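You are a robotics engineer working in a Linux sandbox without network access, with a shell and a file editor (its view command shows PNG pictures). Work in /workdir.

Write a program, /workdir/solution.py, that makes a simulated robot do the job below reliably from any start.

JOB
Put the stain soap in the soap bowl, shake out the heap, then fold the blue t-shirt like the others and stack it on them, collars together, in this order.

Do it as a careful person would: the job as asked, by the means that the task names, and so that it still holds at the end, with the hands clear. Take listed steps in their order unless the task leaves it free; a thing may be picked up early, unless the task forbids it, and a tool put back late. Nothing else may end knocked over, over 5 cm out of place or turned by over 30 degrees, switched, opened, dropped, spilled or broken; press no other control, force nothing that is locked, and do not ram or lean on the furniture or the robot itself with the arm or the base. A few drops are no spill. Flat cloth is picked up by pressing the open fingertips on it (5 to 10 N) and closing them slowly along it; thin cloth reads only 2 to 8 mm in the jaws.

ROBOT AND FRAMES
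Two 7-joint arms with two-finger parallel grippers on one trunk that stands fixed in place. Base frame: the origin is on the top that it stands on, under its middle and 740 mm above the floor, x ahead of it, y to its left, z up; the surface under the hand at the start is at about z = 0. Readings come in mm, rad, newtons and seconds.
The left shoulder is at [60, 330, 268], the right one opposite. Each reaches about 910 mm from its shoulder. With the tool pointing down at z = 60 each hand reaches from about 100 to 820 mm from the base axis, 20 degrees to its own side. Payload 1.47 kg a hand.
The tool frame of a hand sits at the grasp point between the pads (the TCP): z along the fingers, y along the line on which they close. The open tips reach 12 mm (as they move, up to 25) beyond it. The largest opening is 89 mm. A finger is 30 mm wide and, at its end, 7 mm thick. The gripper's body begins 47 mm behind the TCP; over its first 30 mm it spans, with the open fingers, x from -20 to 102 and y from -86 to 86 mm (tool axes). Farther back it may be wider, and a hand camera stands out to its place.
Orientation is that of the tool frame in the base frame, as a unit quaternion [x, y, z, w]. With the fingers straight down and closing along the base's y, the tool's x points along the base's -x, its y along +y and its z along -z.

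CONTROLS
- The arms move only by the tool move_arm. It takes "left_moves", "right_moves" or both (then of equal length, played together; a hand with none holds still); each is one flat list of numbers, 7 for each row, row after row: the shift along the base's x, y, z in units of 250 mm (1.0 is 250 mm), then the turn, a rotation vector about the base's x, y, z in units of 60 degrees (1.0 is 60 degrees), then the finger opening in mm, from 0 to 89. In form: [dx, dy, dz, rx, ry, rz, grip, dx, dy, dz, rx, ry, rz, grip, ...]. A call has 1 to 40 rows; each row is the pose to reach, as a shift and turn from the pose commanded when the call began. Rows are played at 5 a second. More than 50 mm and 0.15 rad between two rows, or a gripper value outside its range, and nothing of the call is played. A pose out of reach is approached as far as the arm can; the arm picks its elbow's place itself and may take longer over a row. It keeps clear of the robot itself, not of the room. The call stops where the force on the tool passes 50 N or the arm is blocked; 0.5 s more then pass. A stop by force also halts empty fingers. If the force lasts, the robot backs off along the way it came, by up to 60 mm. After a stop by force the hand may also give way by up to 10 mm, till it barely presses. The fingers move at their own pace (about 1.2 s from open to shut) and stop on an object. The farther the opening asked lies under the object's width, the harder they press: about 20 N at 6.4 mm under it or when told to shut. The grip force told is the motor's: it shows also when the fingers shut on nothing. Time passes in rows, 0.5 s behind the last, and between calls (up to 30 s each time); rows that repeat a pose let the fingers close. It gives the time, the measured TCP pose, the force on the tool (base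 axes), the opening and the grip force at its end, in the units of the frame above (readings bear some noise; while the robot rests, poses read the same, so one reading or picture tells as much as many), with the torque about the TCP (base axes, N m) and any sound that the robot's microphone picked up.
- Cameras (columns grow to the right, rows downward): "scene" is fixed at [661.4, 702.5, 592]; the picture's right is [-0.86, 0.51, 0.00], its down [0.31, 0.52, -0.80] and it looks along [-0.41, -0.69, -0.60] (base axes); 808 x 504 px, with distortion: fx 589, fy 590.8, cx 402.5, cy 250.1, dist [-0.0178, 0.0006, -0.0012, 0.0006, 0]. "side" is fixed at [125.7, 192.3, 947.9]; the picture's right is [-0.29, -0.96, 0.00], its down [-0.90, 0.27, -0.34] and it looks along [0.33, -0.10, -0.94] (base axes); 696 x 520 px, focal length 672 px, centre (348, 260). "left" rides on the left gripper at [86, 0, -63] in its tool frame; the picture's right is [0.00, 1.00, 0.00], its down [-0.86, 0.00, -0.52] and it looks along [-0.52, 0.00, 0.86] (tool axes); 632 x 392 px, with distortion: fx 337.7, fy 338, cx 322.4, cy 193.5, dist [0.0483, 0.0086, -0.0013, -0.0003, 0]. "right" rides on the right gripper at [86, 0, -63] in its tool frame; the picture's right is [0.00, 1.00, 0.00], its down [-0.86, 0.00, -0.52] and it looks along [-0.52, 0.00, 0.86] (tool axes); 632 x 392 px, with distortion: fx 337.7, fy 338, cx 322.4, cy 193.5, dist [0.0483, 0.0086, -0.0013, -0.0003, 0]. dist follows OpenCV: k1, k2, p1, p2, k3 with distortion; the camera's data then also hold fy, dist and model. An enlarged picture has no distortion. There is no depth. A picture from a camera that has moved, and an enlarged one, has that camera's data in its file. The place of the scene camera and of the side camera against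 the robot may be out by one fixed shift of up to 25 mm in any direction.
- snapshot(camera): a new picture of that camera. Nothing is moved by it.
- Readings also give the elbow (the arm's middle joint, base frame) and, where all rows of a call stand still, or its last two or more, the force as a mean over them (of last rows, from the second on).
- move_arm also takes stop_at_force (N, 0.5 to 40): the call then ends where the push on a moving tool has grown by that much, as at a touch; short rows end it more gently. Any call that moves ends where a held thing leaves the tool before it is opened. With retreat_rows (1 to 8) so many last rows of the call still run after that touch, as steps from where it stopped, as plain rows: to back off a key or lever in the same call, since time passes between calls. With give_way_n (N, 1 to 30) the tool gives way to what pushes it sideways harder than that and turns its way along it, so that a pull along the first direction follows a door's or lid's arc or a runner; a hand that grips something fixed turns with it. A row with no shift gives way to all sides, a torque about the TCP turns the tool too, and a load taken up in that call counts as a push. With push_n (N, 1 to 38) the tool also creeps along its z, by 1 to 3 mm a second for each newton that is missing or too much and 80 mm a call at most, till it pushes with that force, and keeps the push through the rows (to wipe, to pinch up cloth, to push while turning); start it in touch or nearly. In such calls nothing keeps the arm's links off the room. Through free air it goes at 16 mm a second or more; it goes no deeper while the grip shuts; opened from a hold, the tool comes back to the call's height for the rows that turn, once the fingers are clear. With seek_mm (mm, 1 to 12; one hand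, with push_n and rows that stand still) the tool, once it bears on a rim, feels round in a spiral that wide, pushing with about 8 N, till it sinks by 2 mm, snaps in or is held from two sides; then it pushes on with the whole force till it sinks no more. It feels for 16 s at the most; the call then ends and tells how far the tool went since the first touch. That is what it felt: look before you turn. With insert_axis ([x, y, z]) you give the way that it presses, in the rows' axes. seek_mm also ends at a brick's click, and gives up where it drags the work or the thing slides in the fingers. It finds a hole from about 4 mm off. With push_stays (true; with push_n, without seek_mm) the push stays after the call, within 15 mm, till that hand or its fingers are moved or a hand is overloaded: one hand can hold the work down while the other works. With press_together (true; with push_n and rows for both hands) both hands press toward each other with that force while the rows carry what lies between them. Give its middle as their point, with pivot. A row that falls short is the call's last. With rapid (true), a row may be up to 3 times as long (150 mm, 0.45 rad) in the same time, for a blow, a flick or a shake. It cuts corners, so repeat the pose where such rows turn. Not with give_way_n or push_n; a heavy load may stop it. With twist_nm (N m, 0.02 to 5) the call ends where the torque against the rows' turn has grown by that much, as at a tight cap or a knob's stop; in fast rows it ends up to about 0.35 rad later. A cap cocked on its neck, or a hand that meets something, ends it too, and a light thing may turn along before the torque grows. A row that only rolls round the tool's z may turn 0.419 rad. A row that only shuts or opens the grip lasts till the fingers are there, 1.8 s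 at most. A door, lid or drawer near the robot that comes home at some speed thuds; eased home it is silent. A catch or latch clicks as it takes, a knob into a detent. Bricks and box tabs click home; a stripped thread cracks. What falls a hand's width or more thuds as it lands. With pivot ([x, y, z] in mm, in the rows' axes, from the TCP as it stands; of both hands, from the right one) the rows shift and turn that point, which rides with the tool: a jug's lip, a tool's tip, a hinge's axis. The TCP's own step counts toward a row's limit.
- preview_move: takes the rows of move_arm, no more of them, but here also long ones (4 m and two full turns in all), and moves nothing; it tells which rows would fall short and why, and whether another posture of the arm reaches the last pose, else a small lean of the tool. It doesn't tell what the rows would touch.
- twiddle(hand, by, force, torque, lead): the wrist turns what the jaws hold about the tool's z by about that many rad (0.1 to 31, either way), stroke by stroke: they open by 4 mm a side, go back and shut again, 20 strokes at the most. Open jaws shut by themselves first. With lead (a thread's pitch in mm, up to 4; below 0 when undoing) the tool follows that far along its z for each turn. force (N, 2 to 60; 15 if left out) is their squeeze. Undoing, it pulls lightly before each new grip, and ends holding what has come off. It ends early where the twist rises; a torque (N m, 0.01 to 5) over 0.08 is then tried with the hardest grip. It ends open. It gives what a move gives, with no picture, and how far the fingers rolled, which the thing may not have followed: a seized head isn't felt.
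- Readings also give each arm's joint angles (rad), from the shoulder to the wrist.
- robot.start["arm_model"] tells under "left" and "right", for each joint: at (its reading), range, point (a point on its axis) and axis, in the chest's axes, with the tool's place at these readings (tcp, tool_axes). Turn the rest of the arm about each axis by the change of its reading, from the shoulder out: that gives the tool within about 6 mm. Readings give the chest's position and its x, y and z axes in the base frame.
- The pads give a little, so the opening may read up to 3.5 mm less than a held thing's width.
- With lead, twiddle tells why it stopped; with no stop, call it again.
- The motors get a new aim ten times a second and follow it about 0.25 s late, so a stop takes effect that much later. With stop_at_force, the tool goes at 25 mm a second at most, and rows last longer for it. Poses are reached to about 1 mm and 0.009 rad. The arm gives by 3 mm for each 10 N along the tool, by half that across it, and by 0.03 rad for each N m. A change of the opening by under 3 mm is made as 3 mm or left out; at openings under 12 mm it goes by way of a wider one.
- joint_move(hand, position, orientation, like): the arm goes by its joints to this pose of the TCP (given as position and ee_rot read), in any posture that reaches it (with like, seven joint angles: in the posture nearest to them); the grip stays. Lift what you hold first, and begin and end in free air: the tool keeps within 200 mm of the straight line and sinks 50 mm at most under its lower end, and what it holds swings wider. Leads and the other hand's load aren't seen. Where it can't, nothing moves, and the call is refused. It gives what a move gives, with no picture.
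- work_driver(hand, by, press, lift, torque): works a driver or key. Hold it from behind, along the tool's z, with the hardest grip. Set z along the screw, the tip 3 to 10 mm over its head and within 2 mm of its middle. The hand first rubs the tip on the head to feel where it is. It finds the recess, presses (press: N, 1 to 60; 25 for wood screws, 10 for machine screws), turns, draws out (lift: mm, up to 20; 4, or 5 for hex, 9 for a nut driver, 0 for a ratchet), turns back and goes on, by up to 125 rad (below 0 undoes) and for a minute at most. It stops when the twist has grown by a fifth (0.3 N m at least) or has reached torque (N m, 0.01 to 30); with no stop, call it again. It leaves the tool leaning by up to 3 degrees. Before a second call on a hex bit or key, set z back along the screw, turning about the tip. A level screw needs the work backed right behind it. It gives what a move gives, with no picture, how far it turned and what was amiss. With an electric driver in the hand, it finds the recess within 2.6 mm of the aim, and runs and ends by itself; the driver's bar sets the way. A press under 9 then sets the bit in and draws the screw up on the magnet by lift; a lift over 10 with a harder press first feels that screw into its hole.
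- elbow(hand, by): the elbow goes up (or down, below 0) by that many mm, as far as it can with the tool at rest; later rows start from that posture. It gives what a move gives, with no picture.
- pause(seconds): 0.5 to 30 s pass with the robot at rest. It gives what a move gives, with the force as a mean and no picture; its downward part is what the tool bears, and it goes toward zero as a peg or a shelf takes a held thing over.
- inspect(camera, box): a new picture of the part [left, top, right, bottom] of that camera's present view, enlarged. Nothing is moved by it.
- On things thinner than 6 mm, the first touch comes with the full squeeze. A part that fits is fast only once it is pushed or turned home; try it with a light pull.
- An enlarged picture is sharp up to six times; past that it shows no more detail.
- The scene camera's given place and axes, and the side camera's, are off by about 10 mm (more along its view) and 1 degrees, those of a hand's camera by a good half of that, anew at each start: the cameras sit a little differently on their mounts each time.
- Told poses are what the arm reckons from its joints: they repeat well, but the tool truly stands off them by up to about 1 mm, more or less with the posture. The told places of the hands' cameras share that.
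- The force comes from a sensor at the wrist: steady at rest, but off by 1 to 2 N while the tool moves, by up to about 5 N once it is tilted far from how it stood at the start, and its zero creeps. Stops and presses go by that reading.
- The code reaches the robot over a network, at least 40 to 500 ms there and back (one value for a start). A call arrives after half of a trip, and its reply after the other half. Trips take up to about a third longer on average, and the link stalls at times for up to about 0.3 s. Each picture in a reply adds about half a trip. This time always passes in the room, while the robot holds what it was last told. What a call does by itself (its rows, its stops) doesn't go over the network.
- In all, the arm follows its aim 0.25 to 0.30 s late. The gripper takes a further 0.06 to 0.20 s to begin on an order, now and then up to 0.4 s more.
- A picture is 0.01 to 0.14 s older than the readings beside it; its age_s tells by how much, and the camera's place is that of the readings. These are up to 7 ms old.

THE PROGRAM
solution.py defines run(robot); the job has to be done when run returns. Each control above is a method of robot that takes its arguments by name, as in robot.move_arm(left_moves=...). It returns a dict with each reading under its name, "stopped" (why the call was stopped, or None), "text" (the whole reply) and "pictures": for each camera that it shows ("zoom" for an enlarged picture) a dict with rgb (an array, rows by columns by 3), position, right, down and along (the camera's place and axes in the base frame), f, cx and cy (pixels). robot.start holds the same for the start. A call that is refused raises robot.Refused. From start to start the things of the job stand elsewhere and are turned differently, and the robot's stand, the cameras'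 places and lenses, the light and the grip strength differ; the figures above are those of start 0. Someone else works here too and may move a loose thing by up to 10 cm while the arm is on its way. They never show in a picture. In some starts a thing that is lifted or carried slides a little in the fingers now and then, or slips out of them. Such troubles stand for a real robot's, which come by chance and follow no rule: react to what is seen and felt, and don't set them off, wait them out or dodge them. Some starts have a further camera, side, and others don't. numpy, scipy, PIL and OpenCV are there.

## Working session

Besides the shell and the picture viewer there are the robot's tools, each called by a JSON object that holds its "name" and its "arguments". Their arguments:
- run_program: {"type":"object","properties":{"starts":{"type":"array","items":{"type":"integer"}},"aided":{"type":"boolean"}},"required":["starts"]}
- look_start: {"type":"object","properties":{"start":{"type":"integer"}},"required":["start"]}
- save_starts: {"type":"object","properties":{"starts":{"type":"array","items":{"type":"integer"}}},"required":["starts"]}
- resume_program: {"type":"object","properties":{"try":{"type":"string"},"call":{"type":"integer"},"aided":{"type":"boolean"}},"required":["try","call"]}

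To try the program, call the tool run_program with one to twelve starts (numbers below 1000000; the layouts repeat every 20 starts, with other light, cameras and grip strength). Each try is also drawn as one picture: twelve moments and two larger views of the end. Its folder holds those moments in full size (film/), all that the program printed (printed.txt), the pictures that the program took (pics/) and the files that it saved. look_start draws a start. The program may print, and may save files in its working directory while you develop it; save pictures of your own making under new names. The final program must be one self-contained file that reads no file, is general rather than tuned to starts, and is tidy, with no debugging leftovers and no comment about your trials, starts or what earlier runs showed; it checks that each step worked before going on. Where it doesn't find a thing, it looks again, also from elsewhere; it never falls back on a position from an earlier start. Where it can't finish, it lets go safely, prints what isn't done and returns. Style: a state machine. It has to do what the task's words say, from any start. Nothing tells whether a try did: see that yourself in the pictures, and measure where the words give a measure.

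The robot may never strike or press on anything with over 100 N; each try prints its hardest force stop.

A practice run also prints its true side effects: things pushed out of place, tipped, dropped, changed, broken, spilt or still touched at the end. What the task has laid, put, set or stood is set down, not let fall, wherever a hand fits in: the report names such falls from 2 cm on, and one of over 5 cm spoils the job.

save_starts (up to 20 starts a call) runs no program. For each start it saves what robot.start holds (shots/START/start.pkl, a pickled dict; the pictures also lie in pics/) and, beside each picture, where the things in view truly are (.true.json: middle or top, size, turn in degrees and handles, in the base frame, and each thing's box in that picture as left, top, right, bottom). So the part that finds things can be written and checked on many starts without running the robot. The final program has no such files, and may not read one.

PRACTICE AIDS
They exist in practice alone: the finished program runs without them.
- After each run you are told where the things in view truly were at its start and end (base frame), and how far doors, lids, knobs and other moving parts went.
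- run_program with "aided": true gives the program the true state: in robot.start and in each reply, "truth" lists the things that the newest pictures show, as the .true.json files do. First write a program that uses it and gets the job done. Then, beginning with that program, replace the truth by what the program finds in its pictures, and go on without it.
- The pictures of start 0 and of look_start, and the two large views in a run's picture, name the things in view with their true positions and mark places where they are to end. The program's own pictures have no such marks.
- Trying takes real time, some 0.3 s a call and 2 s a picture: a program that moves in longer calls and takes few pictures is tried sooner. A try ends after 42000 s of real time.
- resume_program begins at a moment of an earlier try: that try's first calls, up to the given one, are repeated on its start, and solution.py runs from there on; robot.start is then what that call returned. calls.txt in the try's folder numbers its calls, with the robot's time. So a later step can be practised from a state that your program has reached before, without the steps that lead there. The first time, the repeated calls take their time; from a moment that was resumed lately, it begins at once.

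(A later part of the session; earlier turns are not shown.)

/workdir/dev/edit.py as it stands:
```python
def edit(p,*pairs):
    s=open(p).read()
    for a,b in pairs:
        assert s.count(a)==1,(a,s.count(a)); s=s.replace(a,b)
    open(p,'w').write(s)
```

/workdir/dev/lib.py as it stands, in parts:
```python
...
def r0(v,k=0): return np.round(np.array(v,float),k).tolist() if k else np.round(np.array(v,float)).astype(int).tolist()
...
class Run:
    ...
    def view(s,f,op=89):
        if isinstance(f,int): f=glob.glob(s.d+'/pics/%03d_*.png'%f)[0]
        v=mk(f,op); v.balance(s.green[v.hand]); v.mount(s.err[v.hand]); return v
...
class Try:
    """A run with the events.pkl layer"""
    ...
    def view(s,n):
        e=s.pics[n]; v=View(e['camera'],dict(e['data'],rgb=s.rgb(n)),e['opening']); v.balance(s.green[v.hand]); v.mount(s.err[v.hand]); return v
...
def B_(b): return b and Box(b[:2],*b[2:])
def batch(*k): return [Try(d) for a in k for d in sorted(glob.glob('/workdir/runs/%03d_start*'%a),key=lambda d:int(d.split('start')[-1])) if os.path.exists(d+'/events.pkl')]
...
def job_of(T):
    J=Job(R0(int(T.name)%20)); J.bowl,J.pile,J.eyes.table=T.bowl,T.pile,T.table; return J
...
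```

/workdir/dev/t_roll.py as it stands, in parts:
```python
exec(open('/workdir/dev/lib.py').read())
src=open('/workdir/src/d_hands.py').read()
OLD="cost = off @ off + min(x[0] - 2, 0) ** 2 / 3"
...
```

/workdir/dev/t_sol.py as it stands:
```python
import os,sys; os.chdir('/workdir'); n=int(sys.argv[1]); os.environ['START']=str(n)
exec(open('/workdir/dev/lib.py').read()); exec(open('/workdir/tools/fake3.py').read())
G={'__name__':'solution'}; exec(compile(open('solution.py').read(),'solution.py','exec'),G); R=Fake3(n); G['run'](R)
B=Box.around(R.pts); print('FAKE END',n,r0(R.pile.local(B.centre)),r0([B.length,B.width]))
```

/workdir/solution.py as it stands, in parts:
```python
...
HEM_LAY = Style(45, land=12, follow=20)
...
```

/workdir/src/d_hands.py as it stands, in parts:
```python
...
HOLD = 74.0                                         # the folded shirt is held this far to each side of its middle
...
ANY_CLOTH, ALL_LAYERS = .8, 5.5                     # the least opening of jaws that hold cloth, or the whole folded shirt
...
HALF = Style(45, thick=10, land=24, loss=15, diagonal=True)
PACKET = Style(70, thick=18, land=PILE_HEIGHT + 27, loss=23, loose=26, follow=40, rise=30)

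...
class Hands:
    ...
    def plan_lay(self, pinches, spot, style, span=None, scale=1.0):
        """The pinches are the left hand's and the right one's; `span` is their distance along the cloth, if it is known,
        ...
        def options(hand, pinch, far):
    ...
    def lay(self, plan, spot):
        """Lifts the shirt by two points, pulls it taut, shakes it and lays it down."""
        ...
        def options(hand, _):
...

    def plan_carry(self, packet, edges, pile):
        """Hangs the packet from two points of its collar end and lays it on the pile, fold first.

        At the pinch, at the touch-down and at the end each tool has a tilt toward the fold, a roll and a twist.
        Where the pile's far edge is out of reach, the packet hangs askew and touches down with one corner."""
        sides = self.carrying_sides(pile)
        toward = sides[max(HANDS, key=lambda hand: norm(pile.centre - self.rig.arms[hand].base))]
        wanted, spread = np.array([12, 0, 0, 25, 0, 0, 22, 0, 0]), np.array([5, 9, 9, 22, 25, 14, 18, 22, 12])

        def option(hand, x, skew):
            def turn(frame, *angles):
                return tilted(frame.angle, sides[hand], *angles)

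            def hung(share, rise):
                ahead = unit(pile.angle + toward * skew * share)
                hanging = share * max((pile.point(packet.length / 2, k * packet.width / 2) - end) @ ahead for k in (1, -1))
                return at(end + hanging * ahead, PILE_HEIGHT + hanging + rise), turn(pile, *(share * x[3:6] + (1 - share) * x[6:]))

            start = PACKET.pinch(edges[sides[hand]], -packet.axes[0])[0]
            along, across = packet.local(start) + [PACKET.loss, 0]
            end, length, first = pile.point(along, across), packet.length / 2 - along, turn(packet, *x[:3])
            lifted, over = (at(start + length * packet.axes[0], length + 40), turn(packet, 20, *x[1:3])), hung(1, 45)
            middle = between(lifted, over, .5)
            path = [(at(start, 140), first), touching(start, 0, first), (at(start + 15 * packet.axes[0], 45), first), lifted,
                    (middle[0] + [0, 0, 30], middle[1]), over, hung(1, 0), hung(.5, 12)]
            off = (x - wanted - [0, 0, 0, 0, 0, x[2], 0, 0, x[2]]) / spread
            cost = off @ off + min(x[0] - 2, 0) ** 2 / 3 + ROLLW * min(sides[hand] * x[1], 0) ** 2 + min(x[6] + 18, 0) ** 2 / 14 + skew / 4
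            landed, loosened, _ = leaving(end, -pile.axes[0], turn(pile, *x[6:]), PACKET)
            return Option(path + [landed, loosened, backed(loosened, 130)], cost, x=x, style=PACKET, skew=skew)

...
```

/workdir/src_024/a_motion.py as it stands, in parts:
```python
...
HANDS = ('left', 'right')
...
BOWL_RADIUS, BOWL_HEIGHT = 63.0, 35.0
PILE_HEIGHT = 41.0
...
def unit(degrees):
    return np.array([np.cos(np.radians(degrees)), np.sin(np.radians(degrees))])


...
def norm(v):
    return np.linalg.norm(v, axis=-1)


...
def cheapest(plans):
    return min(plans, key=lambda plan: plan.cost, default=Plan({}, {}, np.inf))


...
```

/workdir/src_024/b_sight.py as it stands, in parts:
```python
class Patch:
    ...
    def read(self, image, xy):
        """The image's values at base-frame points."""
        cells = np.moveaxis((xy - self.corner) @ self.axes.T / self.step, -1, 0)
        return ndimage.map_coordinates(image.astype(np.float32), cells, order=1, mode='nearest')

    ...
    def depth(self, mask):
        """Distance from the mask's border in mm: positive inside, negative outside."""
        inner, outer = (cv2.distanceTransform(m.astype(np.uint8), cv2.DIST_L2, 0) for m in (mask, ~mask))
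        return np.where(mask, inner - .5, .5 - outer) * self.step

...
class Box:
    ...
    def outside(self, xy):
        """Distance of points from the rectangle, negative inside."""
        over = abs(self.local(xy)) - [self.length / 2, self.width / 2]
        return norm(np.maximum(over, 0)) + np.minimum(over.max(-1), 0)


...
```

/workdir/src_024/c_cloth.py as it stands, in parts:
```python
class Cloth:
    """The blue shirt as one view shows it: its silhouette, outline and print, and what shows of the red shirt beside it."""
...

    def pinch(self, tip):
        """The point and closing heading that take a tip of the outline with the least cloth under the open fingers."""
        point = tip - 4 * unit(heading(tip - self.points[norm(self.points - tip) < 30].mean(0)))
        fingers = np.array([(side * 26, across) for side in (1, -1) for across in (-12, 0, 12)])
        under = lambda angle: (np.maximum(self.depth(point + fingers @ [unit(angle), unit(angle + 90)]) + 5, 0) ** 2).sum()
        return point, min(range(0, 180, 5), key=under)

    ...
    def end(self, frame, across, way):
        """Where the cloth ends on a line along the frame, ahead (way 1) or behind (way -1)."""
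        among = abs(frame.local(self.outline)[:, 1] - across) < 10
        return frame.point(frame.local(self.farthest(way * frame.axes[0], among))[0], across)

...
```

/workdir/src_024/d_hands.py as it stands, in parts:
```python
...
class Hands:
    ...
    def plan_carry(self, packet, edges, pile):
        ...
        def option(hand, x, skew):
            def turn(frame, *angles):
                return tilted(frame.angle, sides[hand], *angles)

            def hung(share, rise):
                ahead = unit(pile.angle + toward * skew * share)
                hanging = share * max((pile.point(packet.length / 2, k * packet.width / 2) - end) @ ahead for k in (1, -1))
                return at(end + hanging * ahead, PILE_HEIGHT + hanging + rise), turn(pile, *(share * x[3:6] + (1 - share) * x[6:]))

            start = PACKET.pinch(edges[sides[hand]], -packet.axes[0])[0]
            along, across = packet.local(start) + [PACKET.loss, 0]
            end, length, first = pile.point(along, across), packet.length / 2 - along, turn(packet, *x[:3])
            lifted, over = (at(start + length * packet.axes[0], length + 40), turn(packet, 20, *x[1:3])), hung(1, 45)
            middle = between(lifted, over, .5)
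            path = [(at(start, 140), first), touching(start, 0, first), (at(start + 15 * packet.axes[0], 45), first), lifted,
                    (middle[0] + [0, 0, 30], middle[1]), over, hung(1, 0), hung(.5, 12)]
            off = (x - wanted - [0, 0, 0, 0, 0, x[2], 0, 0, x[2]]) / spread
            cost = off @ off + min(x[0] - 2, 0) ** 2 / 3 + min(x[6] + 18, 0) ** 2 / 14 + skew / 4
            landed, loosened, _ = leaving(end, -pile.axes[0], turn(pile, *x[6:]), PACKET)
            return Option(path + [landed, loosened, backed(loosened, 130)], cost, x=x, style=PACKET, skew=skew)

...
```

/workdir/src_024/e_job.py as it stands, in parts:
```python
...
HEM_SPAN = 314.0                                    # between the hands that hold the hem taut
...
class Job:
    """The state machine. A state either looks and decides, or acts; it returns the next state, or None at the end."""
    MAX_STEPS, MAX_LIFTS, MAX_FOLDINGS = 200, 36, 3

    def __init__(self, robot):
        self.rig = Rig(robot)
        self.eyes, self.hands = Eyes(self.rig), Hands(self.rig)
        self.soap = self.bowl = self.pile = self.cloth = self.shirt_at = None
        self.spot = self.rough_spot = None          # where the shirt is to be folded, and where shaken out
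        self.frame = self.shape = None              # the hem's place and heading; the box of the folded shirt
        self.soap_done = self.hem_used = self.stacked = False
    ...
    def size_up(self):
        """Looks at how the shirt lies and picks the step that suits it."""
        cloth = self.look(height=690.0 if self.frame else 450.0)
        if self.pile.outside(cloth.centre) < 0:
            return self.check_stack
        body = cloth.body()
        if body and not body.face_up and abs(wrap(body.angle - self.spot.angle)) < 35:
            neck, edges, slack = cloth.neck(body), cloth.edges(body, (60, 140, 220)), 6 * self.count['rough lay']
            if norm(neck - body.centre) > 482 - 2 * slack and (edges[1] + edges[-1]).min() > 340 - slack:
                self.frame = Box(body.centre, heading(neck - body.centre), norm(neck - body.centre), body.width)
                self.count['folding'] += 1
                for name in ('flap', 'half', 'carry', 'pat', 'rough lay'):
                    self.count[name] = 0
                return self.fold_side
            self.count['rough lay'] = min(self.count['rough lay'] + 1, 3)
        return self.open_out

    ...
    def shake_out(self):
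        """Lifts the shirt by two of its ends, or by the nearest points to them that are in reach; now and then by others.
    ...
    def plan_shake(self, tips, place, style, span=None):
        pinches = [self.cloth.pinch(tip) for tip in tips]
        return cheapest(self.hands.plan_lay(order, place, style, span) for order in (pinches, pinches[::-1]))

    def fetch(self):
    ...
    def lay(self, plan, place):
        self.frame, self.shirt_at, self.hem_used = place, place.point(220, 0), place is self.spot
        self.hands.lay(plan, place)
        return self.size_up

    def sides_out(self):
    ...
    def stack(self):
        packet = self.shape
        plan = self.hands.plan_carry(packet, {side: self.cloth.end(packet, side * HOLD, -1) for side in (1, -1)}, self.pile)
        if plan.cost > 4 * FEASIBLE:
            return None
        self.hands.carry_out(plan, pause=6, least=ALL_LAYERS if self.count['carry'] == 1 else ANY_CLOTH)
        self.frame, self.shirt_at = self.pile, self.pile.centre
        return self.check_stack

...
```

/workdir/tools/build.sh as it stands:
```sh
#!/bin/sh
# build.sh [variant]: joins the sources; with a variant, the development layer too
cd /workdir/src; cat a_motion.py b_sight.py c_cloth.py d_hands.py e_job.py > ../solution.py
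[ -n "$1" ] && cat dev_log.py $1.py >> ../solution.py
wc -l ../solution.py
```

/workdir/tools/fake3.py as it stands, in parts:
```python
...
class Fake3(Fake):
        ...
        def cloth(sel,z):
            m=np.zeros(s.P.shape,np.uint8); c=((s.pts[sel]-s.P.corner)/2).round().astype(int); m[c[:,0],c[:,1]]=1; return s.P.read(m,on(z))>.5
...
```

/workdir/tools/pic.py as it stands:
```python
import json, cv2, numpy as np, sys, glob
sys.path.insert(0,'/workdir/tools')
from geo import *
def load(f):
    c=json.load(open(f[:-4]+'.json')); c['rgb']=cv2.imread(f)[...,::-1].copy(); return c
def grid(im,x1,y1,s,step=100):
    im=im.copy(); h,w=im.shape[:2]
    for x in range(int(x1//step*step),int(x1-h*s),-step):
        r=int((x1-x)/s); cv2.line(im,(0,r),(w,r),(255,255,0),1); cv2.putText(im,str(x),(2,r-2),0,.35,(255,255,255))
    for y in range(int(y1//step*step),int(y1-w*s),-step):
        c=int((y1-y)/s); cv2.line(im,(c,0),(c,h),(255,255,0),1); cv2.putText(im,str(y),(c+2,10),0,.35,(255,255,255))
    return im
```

View /workdir/view/a.png

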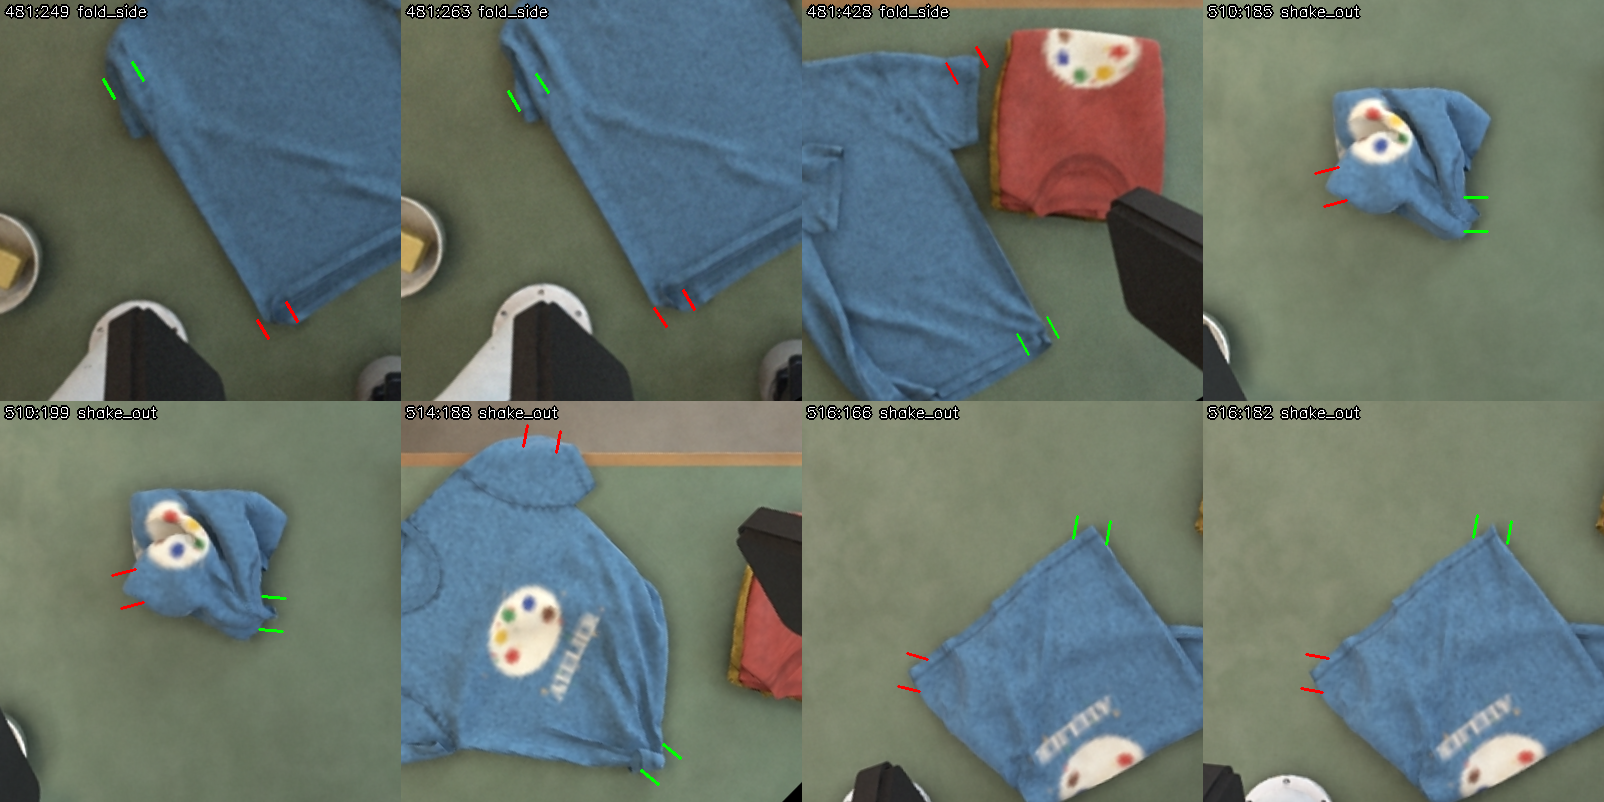

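```bash
cd /workdir && python - <<'E'
exec(open('dev/edit.py').read())
edit('src/d_hands.py',
("""            cost = off @ off + min(x[0] - 2, 0) ** 2 / 3 + ROLLW * min(sides[hand] * x[1], 0) ** 2 + min(x[6] + 18, 0) ** 2 / 14 + skew / 4
""","""            cost = off @ off + min(x[0] - 2, 0) ** 2 / 3 + min(x[6] + 18, 0) ** 2 / 14 + skew / 4
            cost += level * min(sides[hand] * x[1], 0) ** 2 / 16
"""),
("def plan_carry(self, packet, edges, pile):","def plan_carry(self, packet, edges, pile, level):"),
("""        At the pinch, at the touch-down and at the end each tool has a tilt toward the fold, a roll and a twist.
""","""        At the pinch, at the touch-down and at the end each tool has a tilt toward the fold, a roll and a twist.
        With `level` it avoids a roll at the pinch that would set the fingers' outer corners down beside the cloth.
"""),
("loss=23, loose=26, follow=40, rise=30)","loss=23, loose=26, follow=40, rise=30, press=8.5)"))
edit('src/c_cloth.py',
("def pinch(self, tip):","def pinch(self, tip, inset):"),
("point = tip - 4 * unit(","point = tip - inset * unit("))
edit('src/e_job.py',
("= 200, 36, 3","= 280, 50, 4"),
("for name in ('flap', 'half', 'carry', 'pat', 'rough lay'):","for name in ('survey', 'fetch', 'rough lay', 'flap', 'half', 'carry', 'pat'):"),
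("""        pinches = [self.cloth.pinch(tip) for tip in tips]
        return cheapest(self.hands.plan_lay(order, place, style, span) for order in (pinches, pinches[::-1]))
""","""        \"\"\"Takes two tips that lie on the table, with a deeper bite after a lift that failed.\"\"\"
        pinches = [self.cloth.pinch(tip, 4 + 8 * min(self.count['failed lift'], 2)) for tip in tips]
        on_table = all(self.eyes.table.outside(point) < EDGE for point, _ in pinches)
        return cheapest(self.hands.plan_lay(order, place, style, span) for order in (pinches, pinches[::-1]) if on_table)
"""),
("""        self.hands.lay(plan, place)
        return self.size_up
""","""        self.count['failed lift'] += 1
        self.hands.lay(plan, place)
        self.count['failed lift'] = 0
        return self.size_up
"""),
("""        packet = self.shape
        plan = self.hands.plan_carry(packet, {side: self.cloth.end(packet, side * HOLD, -1) for side in (1, -1)}, self.pile)
""","""        \"\"\"Carries the packet to the pile; after a pinch that missed some of its layers, the hands take it farther in.\"\"\"
        packet, again = self.shape, self.count['carry'] > 1
        edges = {side: self.cloth.end(packet, side * (HOLD - 8 * again), -1) for side in (1, -1)}
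        plan = self.hands.plan_carry(packet, edges, self.pile, level=again)
"""),
("ALL_LAYERS if self.count['carry'] == 1 else ANY_CLOTH","ALL_LAYERS if self.count['carry'] < 3 else ANY_CLOTH"))
E
cat > dev/t_edge.py <<'E'
exec(open('/workdir/dev/lib.py').read())
out={}
for T in batch(18,19,20,21,24):
    for i,t in enumerate([t for t in T.takes if t['state'] in ('shake_out','turn_round','lay_flat')]):
        o=max(float(T.table.outside(p[1][0][:2])) for p in t['paths'].values())
        if o>-25: print(T.name,'lay',int(T.name)%20,i,t['state'],t['n'],'%.0f'%o)
E
python dev/t_edge.py; sed -n '/^def find_table/,/^def /p' src/b_sight.py; sed -n '/^class Eyes/,$p' src/b_sight.py
```

```text
324 lay 4 0 shake_out 47 -8
326 lay 6 0 shake_out 47 -5
331 lay 11 2 lay_flat 84 4
341 lay 1 3 lay_flat 98 -16
361 lay 1 2 lay_flat 81 -18
361 lay 1 4 lay_flat 113 -19
481 lay 1 11 lay_flat 396 -24
508 lay 8 9 lay_flat 250 -24
510 lay 10 9 turn_round 300 -22
514 lay 14 5 shake_out 186 28
514 lay 14 6 shake_out 202 14
514 lay 14 8 shake_out 238 28
519 lay 19 6 shake_out 256 12
def find_table(views):
    patch = Patch((500, 0), (900, 1300), 8)
    green = sum(patch.morph(view.colours(patch, 0)['green'], cv2.MORPH_OPEN, 16) for view in views) > 0
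    table = Box.around(patch.outline(patch.blobs(green, 0)[0]))
    return Box(table.centre, table.angle, table.length + 20, table.width + 20)


def sightings(views, patch, z, colour, least, table):
class Eyes:
    """Takes pictures with the hand cameras, once these are calibrated on a round of views."""
    ROUND = (((380, 330, 560), 0, 31), ((400, 20, 560), -70, 31), ((480, 330, 420), 55, 31), ((480, 200, 480), 0, 58))

    def __init__(self, rig):
        self.rig, self.green, self.errors, self.table = rig, None, None, None

    def shoot(self, hand):
        view = View(hand, self.rig.robot.snapshot(camera=hand)['pictures'][hand], self.rig.opening(hand))
        if self.errors:
            view.balance(self.green[hand])
            view.mount(self.errors[hand])
        return view

    def look_round(self, offset=0.0):
        """Views of the whole table from both hands; the first round also calibrates the cameras."""
        views = [] if self.errors else [self.shoot(hand) for hand in HANDS]
        self.rig.rest()
        for hand in HANDS:
            if self.rig.grip[hand] < 85:
                self.rig.set_grip([hand], 89)
            for (x, y, z), camera, lean in self.ROUND:
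                self.rig.travel({hand: ((at((x - offset, y * SIDE[hand]), z), tool(camera * SIDE[hand], lean)), None)})
                views.append(self.shoot(hand))
            self.rig.rest([hand])
        if not self.errors:
            self.green = {h: np.median(np.concatenate([v.table_tones() for v in views if v.hand == h]), 0) for h in HANDS}
            for view in views:
                view.balance(self.green[view.hand])
            self.errors = mount_errors(views)
            for view in views:
                view.mount(self.errors[view.hand])
            self.table = find_table(views)
        return views

    def above(self, xy, height=690.0, angle=0.0):
        """A view from as straight above the point as a hand gets, the picture's top toward `angle` if it can."""
        def options(hand, _):
            out, found = xy - self.rig.arms[hand].base, []
            for back, lower, turn in itertools.product((0, 100, 200, 300), (0, 70), (0, 30, -30, 60, -60, 90, -90)):
                if back and turn:
                    continue
                pose = tool(heading(out) if back else angle + turn, 31 + np.degrees(np.arctan2(back, height - lower)))
                camera = at(xy - back * out / norm(out), height - lower)
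                found.append(Option([(camera - pose.apply([86, 0, -63 - TIP]), pose)],
                                    back / 15 + lower / 20 + abs(turn) / 20 + norm(out) / 150))
            return found

        plan = self.rig.assign([xy], options)
        self.rig.approach(plan, 89)
        return self.shoot(plan.hands[0])
```

```bash
cd /workdir && sed -i 's/self.eyes.table.outside(point) < EDGE/self.eyes.table.outside(point) < 5/' src/e_job.py && tools/build.sh && python -m py_compile solution.py && (timeout 280 python dev/t_sol.py 12 > /tmp/s12.txt 2>&1 & timeout 280 python dev/t_sol.py 6 > /tmp/s6.txt 2>&1; wait; tail -12 /tmp/s12.txt /tmp/s6.txt); python -m pyflakes solution.py 2>/dev/null; awk 'length>140' solution.py | wc -l; diff <(cat src_022/[a-e]_*.py) solution.py
```

```text
1548 ../solution.py
1
519c519,520
<                      white=(light > .27) & (blue > .02) & (red > -.08) & (red < .3), seen=seen)
---
>                      white=(light > .27) & (blue > .02) & (red > -.08) & (red < .3),
>                      warm=(light + 3 * blue > -.15) & (red > .05), seen=seen)
701a703,704
>         on_table = table.outside(patch.xy) < -25
>         self.shaded_motif = (inside > 0) & on_table & patch.morph(colours['warm'] & ~colours['green'], cv2.MORPH_DILATE, 3)
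706c709,710
<         self.red = patch.xy[patch.morph(colours['red'], cv2.MORPH_OPEN, 4) & (table.outside(patch.xy) < -20)]
---
>         self.hull = cv2.approxPolyDP(cv2.convexHull(self.outline.astype(np.float32)), 4, True)[:, 0].astype(float)
>         self.red = patch.xy[patch.morph(colours['red'], cv2.MORPH_OPEN, 4) & on_table]
711c715
<     def pinch(self, tip):
---
>     def pinch(self, tip, inset):
713c717
<         point = tip - 4 * unit(heading(tip - self.points[norm(self.points - tip) < 30].mean(0)))
---
>         point = tip - inset * unit(heading(tip - self.points[norm(self.points - tip) < 30].mean(0)))
718,719c722,725
<     def tips(self):
<         """Pairs of points that stick out of the shirt's bulk, as cuffs and corners do; the likeliest pair first."""
---
>     def tips(self, frame=None):
>         """Pairs of points that stick out of the shirt's bulk, as cuffs and corners do; the likeliest pair first.
> 
>         With a frame, the pairs that lie along it are preferred."""
721c727
<         beyond = -patch.depth(self.field > 24) - 24
---
>         beyond = -patch.depth(patch.depth(ndimage.binary_fill_holes(self.mask | self.shaded_motif)) > 24) - 24
725c731,734
<         worth = lambda a, b: min(norm(a[0] - b[0]), 450) ** 1.2 * np.sqrt(min(a[1], 150) * min(b[1], 150))
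---
>         apart = lambda step: abs(frame.axes @ step) @ [1, -.25] if frame else norm(step)
>         ends = max(itertools.combinations(self.hull, 2), key=lambda pair: apart(pair[0] - pair[1]))
>         tips += [(end, 25) for end in ends if all(norm(end - tip) > 40 for tip, _ in tips)]
>         worth = lambda a, b: np.clip(apart(a[0] - b[0]), 20, 450) ** 1.2 * np.sqrt(min(a[1], 150) * min(b[1], 150))
727a737,740
>     def like_hem(self, a, b):
>         """Whether a straight edge of the hem's length runs between two tips."""
>         return HEM - 70 < norm(a - b) < HEM + 25 and abs(self.depth(np.linspace(a, b, 12))).max() < 20
> 
751d763
<         corners = cv2.approxPolyDP(cv2.convexHull(self.outline.astype(np.float32)), 4, True)[:, 0].astype(float)
753c765
<         for a, b in itertools.permutations(corners, 2):
---
>         for a, b in itertools.permutations(self.hull, 2):
805c817
<     def __init__(self, bite, thick=3.0, land=12.0, loss=0.0, loose=11.0, follow=45.0, rise=3.0, diagonal=False):
---
>     def __init__(self, bite, thick=3.0, land=12.0, loss=0.0, loose=11.0, follow=45.0, rise=3.0, diagonal=False, press=7.0):
809a822
>         self.press = press                          # how hard the open fingertips press, in N
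826c839
< PACKET = Style(70, thick=18, land=PILE_HEIGHT + 27, loss=23, loose=26, follow=40, rise=30)
---
> PACKET = Style(70, thick=18, land=PILE_HEIGHT + 27, loss=23, loose=26, follow=40, rise=30, press=8.5)
871c884,885
<         rig.play({h: [(rig.pose[h], rig.grip[h])] * wait + [(rig.pose[h], 0)] for h in plan.hands}, push_n=7)
---
>         rig.play({h: [(rig.pose[h], rig.grip[h])] * wait + [(rig.pose[h], 0)] for h in plan.hands},
>                  push_n=max(o.style.press for o in plan.options.values()))
934c948
<         rig.move(part(span or min(apart() + 70, 400), 2, 4), step=80)
---
>         rig.move(part(span or np.clip(apart() - 25, min(apart() + 70, 290), 400), 2, 4), step=80)
993c1007
<     def plan_carry(self, packet, edges, pile):
---
>     def plan_carry(self, packet, edges, pile, level):
996a1011
>         With `level` it avoids a roll at the pinch that would set the fingers' outer corners down beside the cloth.
1019a1035
>             cost += level * min(sides[hand] * x[1], 0) ** 2 / 16
1064a1081,1082
> HEM_SPAN = 314.0                                    # between the hands that hold the hem taut
> SPREAD = 50000                                      # the least area of a shirt that is no longer a heap
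1070c1088
<     MAX_STEPS, MAX_LIFTS, MAX_FOLDINGS = 130, 16, 3
---
>     MAX_STEPS, MAX_LIFTS, MAX_FOLDINGS = 280, 50, 4
1274c1292
<         return self.hands.plan_lay(pinches[::-1] if turn_over else pinches, spot, HEM_LAY, min(norm(pinches[0][0] - pinches[1][0]), 314))
---
>         return self.hands.plan_lay(pinches[::-1] if turn_over else pinches, spot, HEM_LAY, min(norm(pinches[0][0] - pinches[1][0]), HEM_SPAN))
1336c1354
<                 for name in ('flap', 'half', 'carry', 'pat', 'rough lay'):
---
>                 for name in ('survey', 'fetch', 'rough lay', 'flap', 'half', 'carry', 'pat'):
1351c1369,1371
<         """Lifts the shirt by two of its ends, or by the nearest points to them that are in reach; now and then by others."""
---
>         """Lifts the shirt by two of its ends, or by the nearest points to them that are in reach; now and then by others.
> 
>         A shirt that is spread from the last shake is taken crosswise to the way it hung, and by its hem if that shows."""
1354c1374,1381
<         for a, b in cloth.tips()[self.count['shake'] % 4 == 0:][:3]:
---
>         spread = self.frame is self.rough_spot and len(cloth.points) > SPREAD
>         tips = cloth.tips(self.rough_spot if spread else None)
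>         for pair in tips[:3]:
>             if spread and cloth.like_hem(*pair):
>                 plan = self.plan_shake(pair, self.spot, SHOULDER, HEM_SPAN)
>                 if plan.cost < 1.5 * FEASIBLE:
>                     return self.lay(plan, self.spot)
>         for a, b in tips[self.count['shake'] % 4 == 0:][:3]:
1359,1360c1386
<                 pinches = [cloth.pinch(tip) for tip in pair]
<                 plans += [self.hands.plan_lay(order, self.rough_spot, HEAP) for order in (pinches, pinches[::-1])]
---
>                 plans.append(self.plan_shake(pair, self.rough_spot, HEAP))
1362a1389,1394
>     def plan_shake(self, tips, place, style, span=None):
>         """Takes two tips that lie on the table, with a deeper bite after a lift that failed."""
>         pinches = [self.cloth.pinch(tip, 4 + 8 * min(self.count['failed lift'], 2)) for tip in tips]
>         on_table = all(self.eyes.table.outside(point) < 5 for point, _ in pinches)
>         return cheapest(self.hands.plan_lay(order, place, style, span) for order in (pinches, pinches[::-1]) if on_table)
> 
1403a1436
>         self.count['failed lift'] += 1
1404a1438
>         self.count['failed lift'] = 0
1421c1455
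<                               HALF_WIDTH + drift + np.clip(lacking / 2, -8, 8))
---
>                               HALF_WIDTH + drift + np.clip(lacking, -10, 10))
1439c1473
<         return self.count['folding'] >= self.MAX_FOLDINGS or self.count['lift'] > self.MAX_LIFTS - 3
---
>         return self.count['folding'] >= self.MAX_FOLDINGS or self.count['lift'] > self.MAX_LIFTS - 10
1467c1501
<     def packet_excess(self, frame, filled):
---
>     def packet_excess(self, frame, filled, narrowest):
1470c1504
<         excess, box = self.excess(frame, (216, 262), (184, 230), 15), self.shape
---
>         excess, box = self.excess(frame, (216, 262), (narrowest, 230), 15), self.shape
1481c1515
<         neat = self.good_enough(self.packet_excess(self.frame, .948))
---
>         neat = self.good_enough(self.packet_excess(self.frame, .948, 176))
1485,1486c1519,1522
<         packet = self.shape
<         plan = self.hands.plan_carry(packet, {side: self.cloth.end(packet, side * HOLD, -1) for side in (1, -1)}, self.pile)
---
>         """Carries the packet to the pile; after a pinch that missed some of its layers, the hands take it farther in."""
>         packet, again = self.shape, self.count['carry'] > 1
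>         edges = {side: self.cloth.end(packet, side * (HOLD - 8 * again), -1) for side in (1, -1)}
>         plan = self.hands.plan_carry(packet, edges, self.pile, level=again)
1489c1525
<         self.hands.carry_out(plan, pause=6, least=ALL_LAYERS if self.count['carry'] == 1 else ANY_CLOTH)
---
>         self.hands.carry_out(plan, pause=6, least=ALL_LAYERS if self.count['carry'] < 3 else ANY_CLOTH)
1496c1532
<         excess = self.packet_excess(pile, .935)
---
>         excess = self.packet_excess(pile, .935, 184)tail: option used in invalid context -- 1
```

```bash
cd /workdir && cat > dev/t_new.py <<'E'
# the new branches, on stored states
exec(open('/workdir/dev/lib.py').read())
def setup(s,n,z):
    T=Try(s); t=next(t for t in T.takes if t['n']==n); J=job_of(T); J.pile=B_(t['pile']); e=[e for e in T.E if e['kind']=='spot'][-1]; J.spot,J.rough_spot=B_(e['box']),B_(e['rough'])
    J.rig.obstacles=[(lambda xy: norm(xy - J.bowl) - BOWL_RADIUS, BOWL_HEIGHT), (lambda xy: J.pile.outside(xy), PILE_HEIGHT)]
    J.cloth=Cloth(T.view(max(e['n'] for e in T.looks if e['n']<n)),T.table,z); J.shape=B_(t['shape']); return T,J
if sys.argv[1]=='a':
  for s,n,fails in (('514',186,0),('514',238,0),('519',256,0),('516',164,1),('510',183,1),('510',197,2),('324',47,0),('326',47,0)):
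    T=Try(s); n=min((t['n'] for t in T.takes),key=lambda k:abs(k-n)); T,J=setup(s,n,4); J.frame=J.rough_spot if n>50 else None; J.count['failed lift']=fails
    J.hands.lay=lambda plan,place: print(s,n,'cost %.0f'%plan.cost,'spot' if place is J.spot else 'rough',[(r0(o.path[1][0][:2]),r0(T.table.outside(o.path[1][0][:2])),r0(J.cloth.depth(o.path[1][0][:2]))) for o in plan.options.values()],'was',[r0(p[1][0][:2]) for p in next(t for t in T.takes if t['n']==n)['paths'].values()])
    r=J.shake_out(); r==J.size_up or print(s,n,r.__name__)
else:
  for s,n in (('512',370),('512',788),('482',647),('355',181),('323',158),('341',178)):
    T,J=setup(s,n,14); J.count['carry']=2
    J.hands.carry_out=lambda plan,**k: print(s,n,'cost %.0f'%plan.cost,k,[r0(plan.options[h].x[:3]) for h in HANDS],flush=True)
    print(J.stack().__name__)
E
python dev/t_new.py a > /tmp/na.txt 2>&1 & python dev/t_new.py b; wait; cat /tmp/na.txt
```

```text
Traceback (most recent call last):
  File "/workdir/dev/t_new.py", line 11, in <module>
    r=J.shake_out(); r==J.size_up or print(s,n,r.__name__)
  File "e_job.py", line 313, in shake_out
  File "e_job.py", line 363, in lay
  File "/workdir/dev/t_new.py", line 10, in <lambda>
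    J.hands.lay=lambda plan,place: print(s,n,'cost %.0f'%plan.cost,'spot' if place is J.spot else 'rough',[(r0(o.path[1][0][:2]),r0(T.table.outside(o.path[1][0][:2])),r0(J.cloth.depth(o.path[1][0][:2]))) for o in plan.options.values()],'was',[r0(p[1][0][:2]) for p in next(t for t in T.takes if t['n']==n)['paths'].values()])
                                                                                                                                                                          ~~~~~~~~~~~~~^^^^^^^^^^^^^^^^^^
  File "c_cloth.py", line 33, in depth
  File "b_sight.py", line 19, in read
RuntimeError: input and output rank must be > 0
Traceback (most recent call last):
  File "/workdir/dev/t_new.py", line 14, in <module>
    T,J=setup(s,n,14); J.count['carry']=2
        ~~~~~^^^^^^^^
  File "/workdir/dev/t_new.py", line 4, in setup
    T=Try(s); t=next(t for t in T.takes if t['n']==n); J=job_of(T); J.pile=B_(t['pile']); e=[e for e in T.E if e['kind']=='spot'][-1]; J.spot,J.rough_spot=B_(e['box']),B_(e['rough'])
                ~~~~^^^^^^^^^^^^^^^^^^^^^^^^^^^^^^^^^
StopIteration
```

```bash
cd /workdir && mkdir -p old && mv runs/025_start512 old/ && sed -i 's/J.cloth.depth(o.path\[1\]\[0\]\[:2\])/J.cloth.depth(o.path[1][0][None,:2])/' dev/t_new.py && (python dev/t_new.py a > /tmp/na.txt 2>&1 & python dev/t_new.py b; wait; cat /tmp/na.txt); tail -n 12 /tmp/s12.txt; tail -n 12 /tmp/s6.txt
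python - <<'E'
exec(open('/workdir/dev/edit.py').read())
edit('/workdir/src/e_job.py',
("""        return self.hands.plan_lay(pinches[::-1] if turn_over else pinches, spot, HEM_LAY, min(norm(pinches[0][0] - pinches[1][0]), HEM_SPAN))
""","""        span = min(norm(pinches[0][0] - pinches[1][0]), HEM_SPAN)
        return self.hands.plan_lay(pinches[::-1] if turn_over else pinches, spot, HEM_LAY, span)
"""))
E
tools/build.sh; timeout 280 python dev/t_sol.py 3 | tail -n 5; md5sum solution.py
```

```text
512 370 cost 96 {'pause': 6, 'least': 5.5} [[0, 2, 20], [8, -15, -11]]
check_stack
512 788 cost 83 {'pause': 6, 'least': 5.5} [[3, 4, 1], [5, -13, 0]]
check_stack
482 647 cost 73 {'pause': 6, 'least': 5.5} [[0, 1, -7], [7, -10, -6]]
check_stack
355 181 cost 45 {'pause': 6, 'least': 5.5} [[7, -5, -1], [3, -1, 28]]
check_stack
323 158 cost 65 {'pause': 6, 'least': 5.5} [[3, -7, 7], [-1, -1, 3]]
check_stack
341 178 cost 30 {'pause': 6, 'least': 5.5} [[0, -1, -21], [5, 3, 1]]
check_stack
514 186 cost 10 rough [([632, -22], -6, [4]), ([243, -272], -380, [5])] was [[666, -117], [243, -272]]
514 238 cost 15 rough [([622, -201], -17, [4]), ([235, -320], -373, [5])] was [[198, 33], [667, -156]]
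519 256 cost 11 rough [([286, 227], -283, [5]), ([684, 84], -6, [4])] was [[286, 227], [702, 57]]
516 164 cost 23 spot [([256, 290], -346, [11]), ([435, 67], -255, [11])] was [[258, 298], [443, 66]]
510 183 cost 9 rough [([434, 94], -256, [13]), ([396, -78], -294, [11])] was [[431, 102], [396, -86]]
510 197 cost 9 rough [([432, 87], -258, [17]), ([397, -70], -293, [13])] was [[427, 102], [395, -86]]
324 47 cost 7 rough [([572, 194], -118, [5]), ([682, 14], -8, [5])] was [[572, 194], [682, 14]]
326 47 cost 10 rough [([550, 197], -140, [5]), ([685, 37], -5, [5])] was [[550, 197], [685, 37]]
Trouble in stack: too little cloth in the jaws
   near 66 6 23.0 (np.int64(19), np.int64(27))
   near 66 7 19.0 (np.int64(19), np.int64(27))
   near 66 8 18.0 (np.int64(19), np.int64(27))
   near 66 9 14.0 (np.int64(20), np.int64(27))
   near 66 10 13.0 (np.int64(20), np.int64(27))
   near 67 0 13.0 (np.int64(20), np.int64(27))
   near 67 1 13.0 (np.int64(20), np.int64(27))
   near 67 2 13.0 (np.int64(20), np.int64(27))
   near 67 3 13.0 (np.int64(20), np.int64(27))
   fake: packet
FAKE END 12 [-12, -2] [250, 199]
   fake: up
   fake: flat
   fake: flat
   fake: flat
   fake: packet
Trouble in stack: too little cloth in the jaws
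Trouble in stack: too little cloth in the jaws
   fake: packet
FAKE END 6 [-11, 0] [249, 197]
1549 ../solution.py
   fake: packet
Trouble in stack: too little cloth in the jaws
Trouble in stack: too little cloth in the jaws
   fake: packet
FAKE END 3 [-11, 0] [249, 198]
624d8db3aaef9faaa4fa4e8b63da2231  solution.py
```

```bash
cd /workdir && python - <<'E'
exec(open('/workdir/dev/edit.py').read())
edit('/workdir/src/e_job.py',
("""        \"\"\"Carries the packet to the pile; after a pinch that missed some of its layers, the hands take it farther in.\"\"\"
        packet, again = self.shape, self.count['carry'] > 1
        edges = {side: self.cloth.end(packet, side * (HOLD - 8 * again), -1) for side in (1, -1)}
        plan = self.hands.plan_carry(packet, edges, self.pile, level=again)
""","""        \"\"\"Carries the packet to the pile; after a pinch that missed some of its layers, the fingers are set more level.\"\"\"
        edges = {side: self.cloth.end(self.shape, side * HOLD, -1) for side in (1, -1)}
        plan = self.hands.plan_carry(self.shape, edges, self.pile, level=self.count['carry'] > 1)
"""))
edit('/workdir/src/d_hands.py',("** 2 / 16\n","** 2 / 25\n"))
E
tools/build.sh; (timeout 280 python dev/t_sol.py 12 > /tmp/s12.txt 2>&1 & timeout 280 python dev/t_sol.py 2 > /tmp/s2.txt 2>&1; wait); tail -n 14 /tmp/s12.txt; tail -n 14 /tmp/s2.txt; grep -n near tools/fake*.py | head; rm -rf src_026; cp -r src src_026; md5sum solution.py
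```

```text
1548 ../solution.py
   fake: up
   fake: flat
   fake: flat
   fake: flat
   fake: packet
Trouble in stack: too little cloth in the jaws
Trouble in stack: too little cloth in the jaws
   fake: packet
FAKE END 12 [-12, -2] [250, 199]
   fake: up
   fake: flat
   fake: flat
   fake: flat
   fake: packet
Trouble in stack: too little cloth in the jaws
Trouble in stack: too little cloth in the jaws
   near 66 12 23.0 (np.int64(19), np.int64(27))
   near 67 0 23.0 (np.int64(19), np.int64(27))
   near 67 1 24.0 (np.int64(19), np.int64(27))
   near 67 2 25.0 (np.int64(19), np.int64(27))
   near 67 3 25.0 (np.int64(19), np.int64(27))
   fake: packet
FAKE END 2 [-11, -1] [249, 198]
tools/fake.py:43:            if D.min() < 25: print('   near', s.calls, i, D.min().round(), np.unravel_index(D.argmin(), D.shape))
a93fd11368c8658880ab7a82287259d8  solution.py
```

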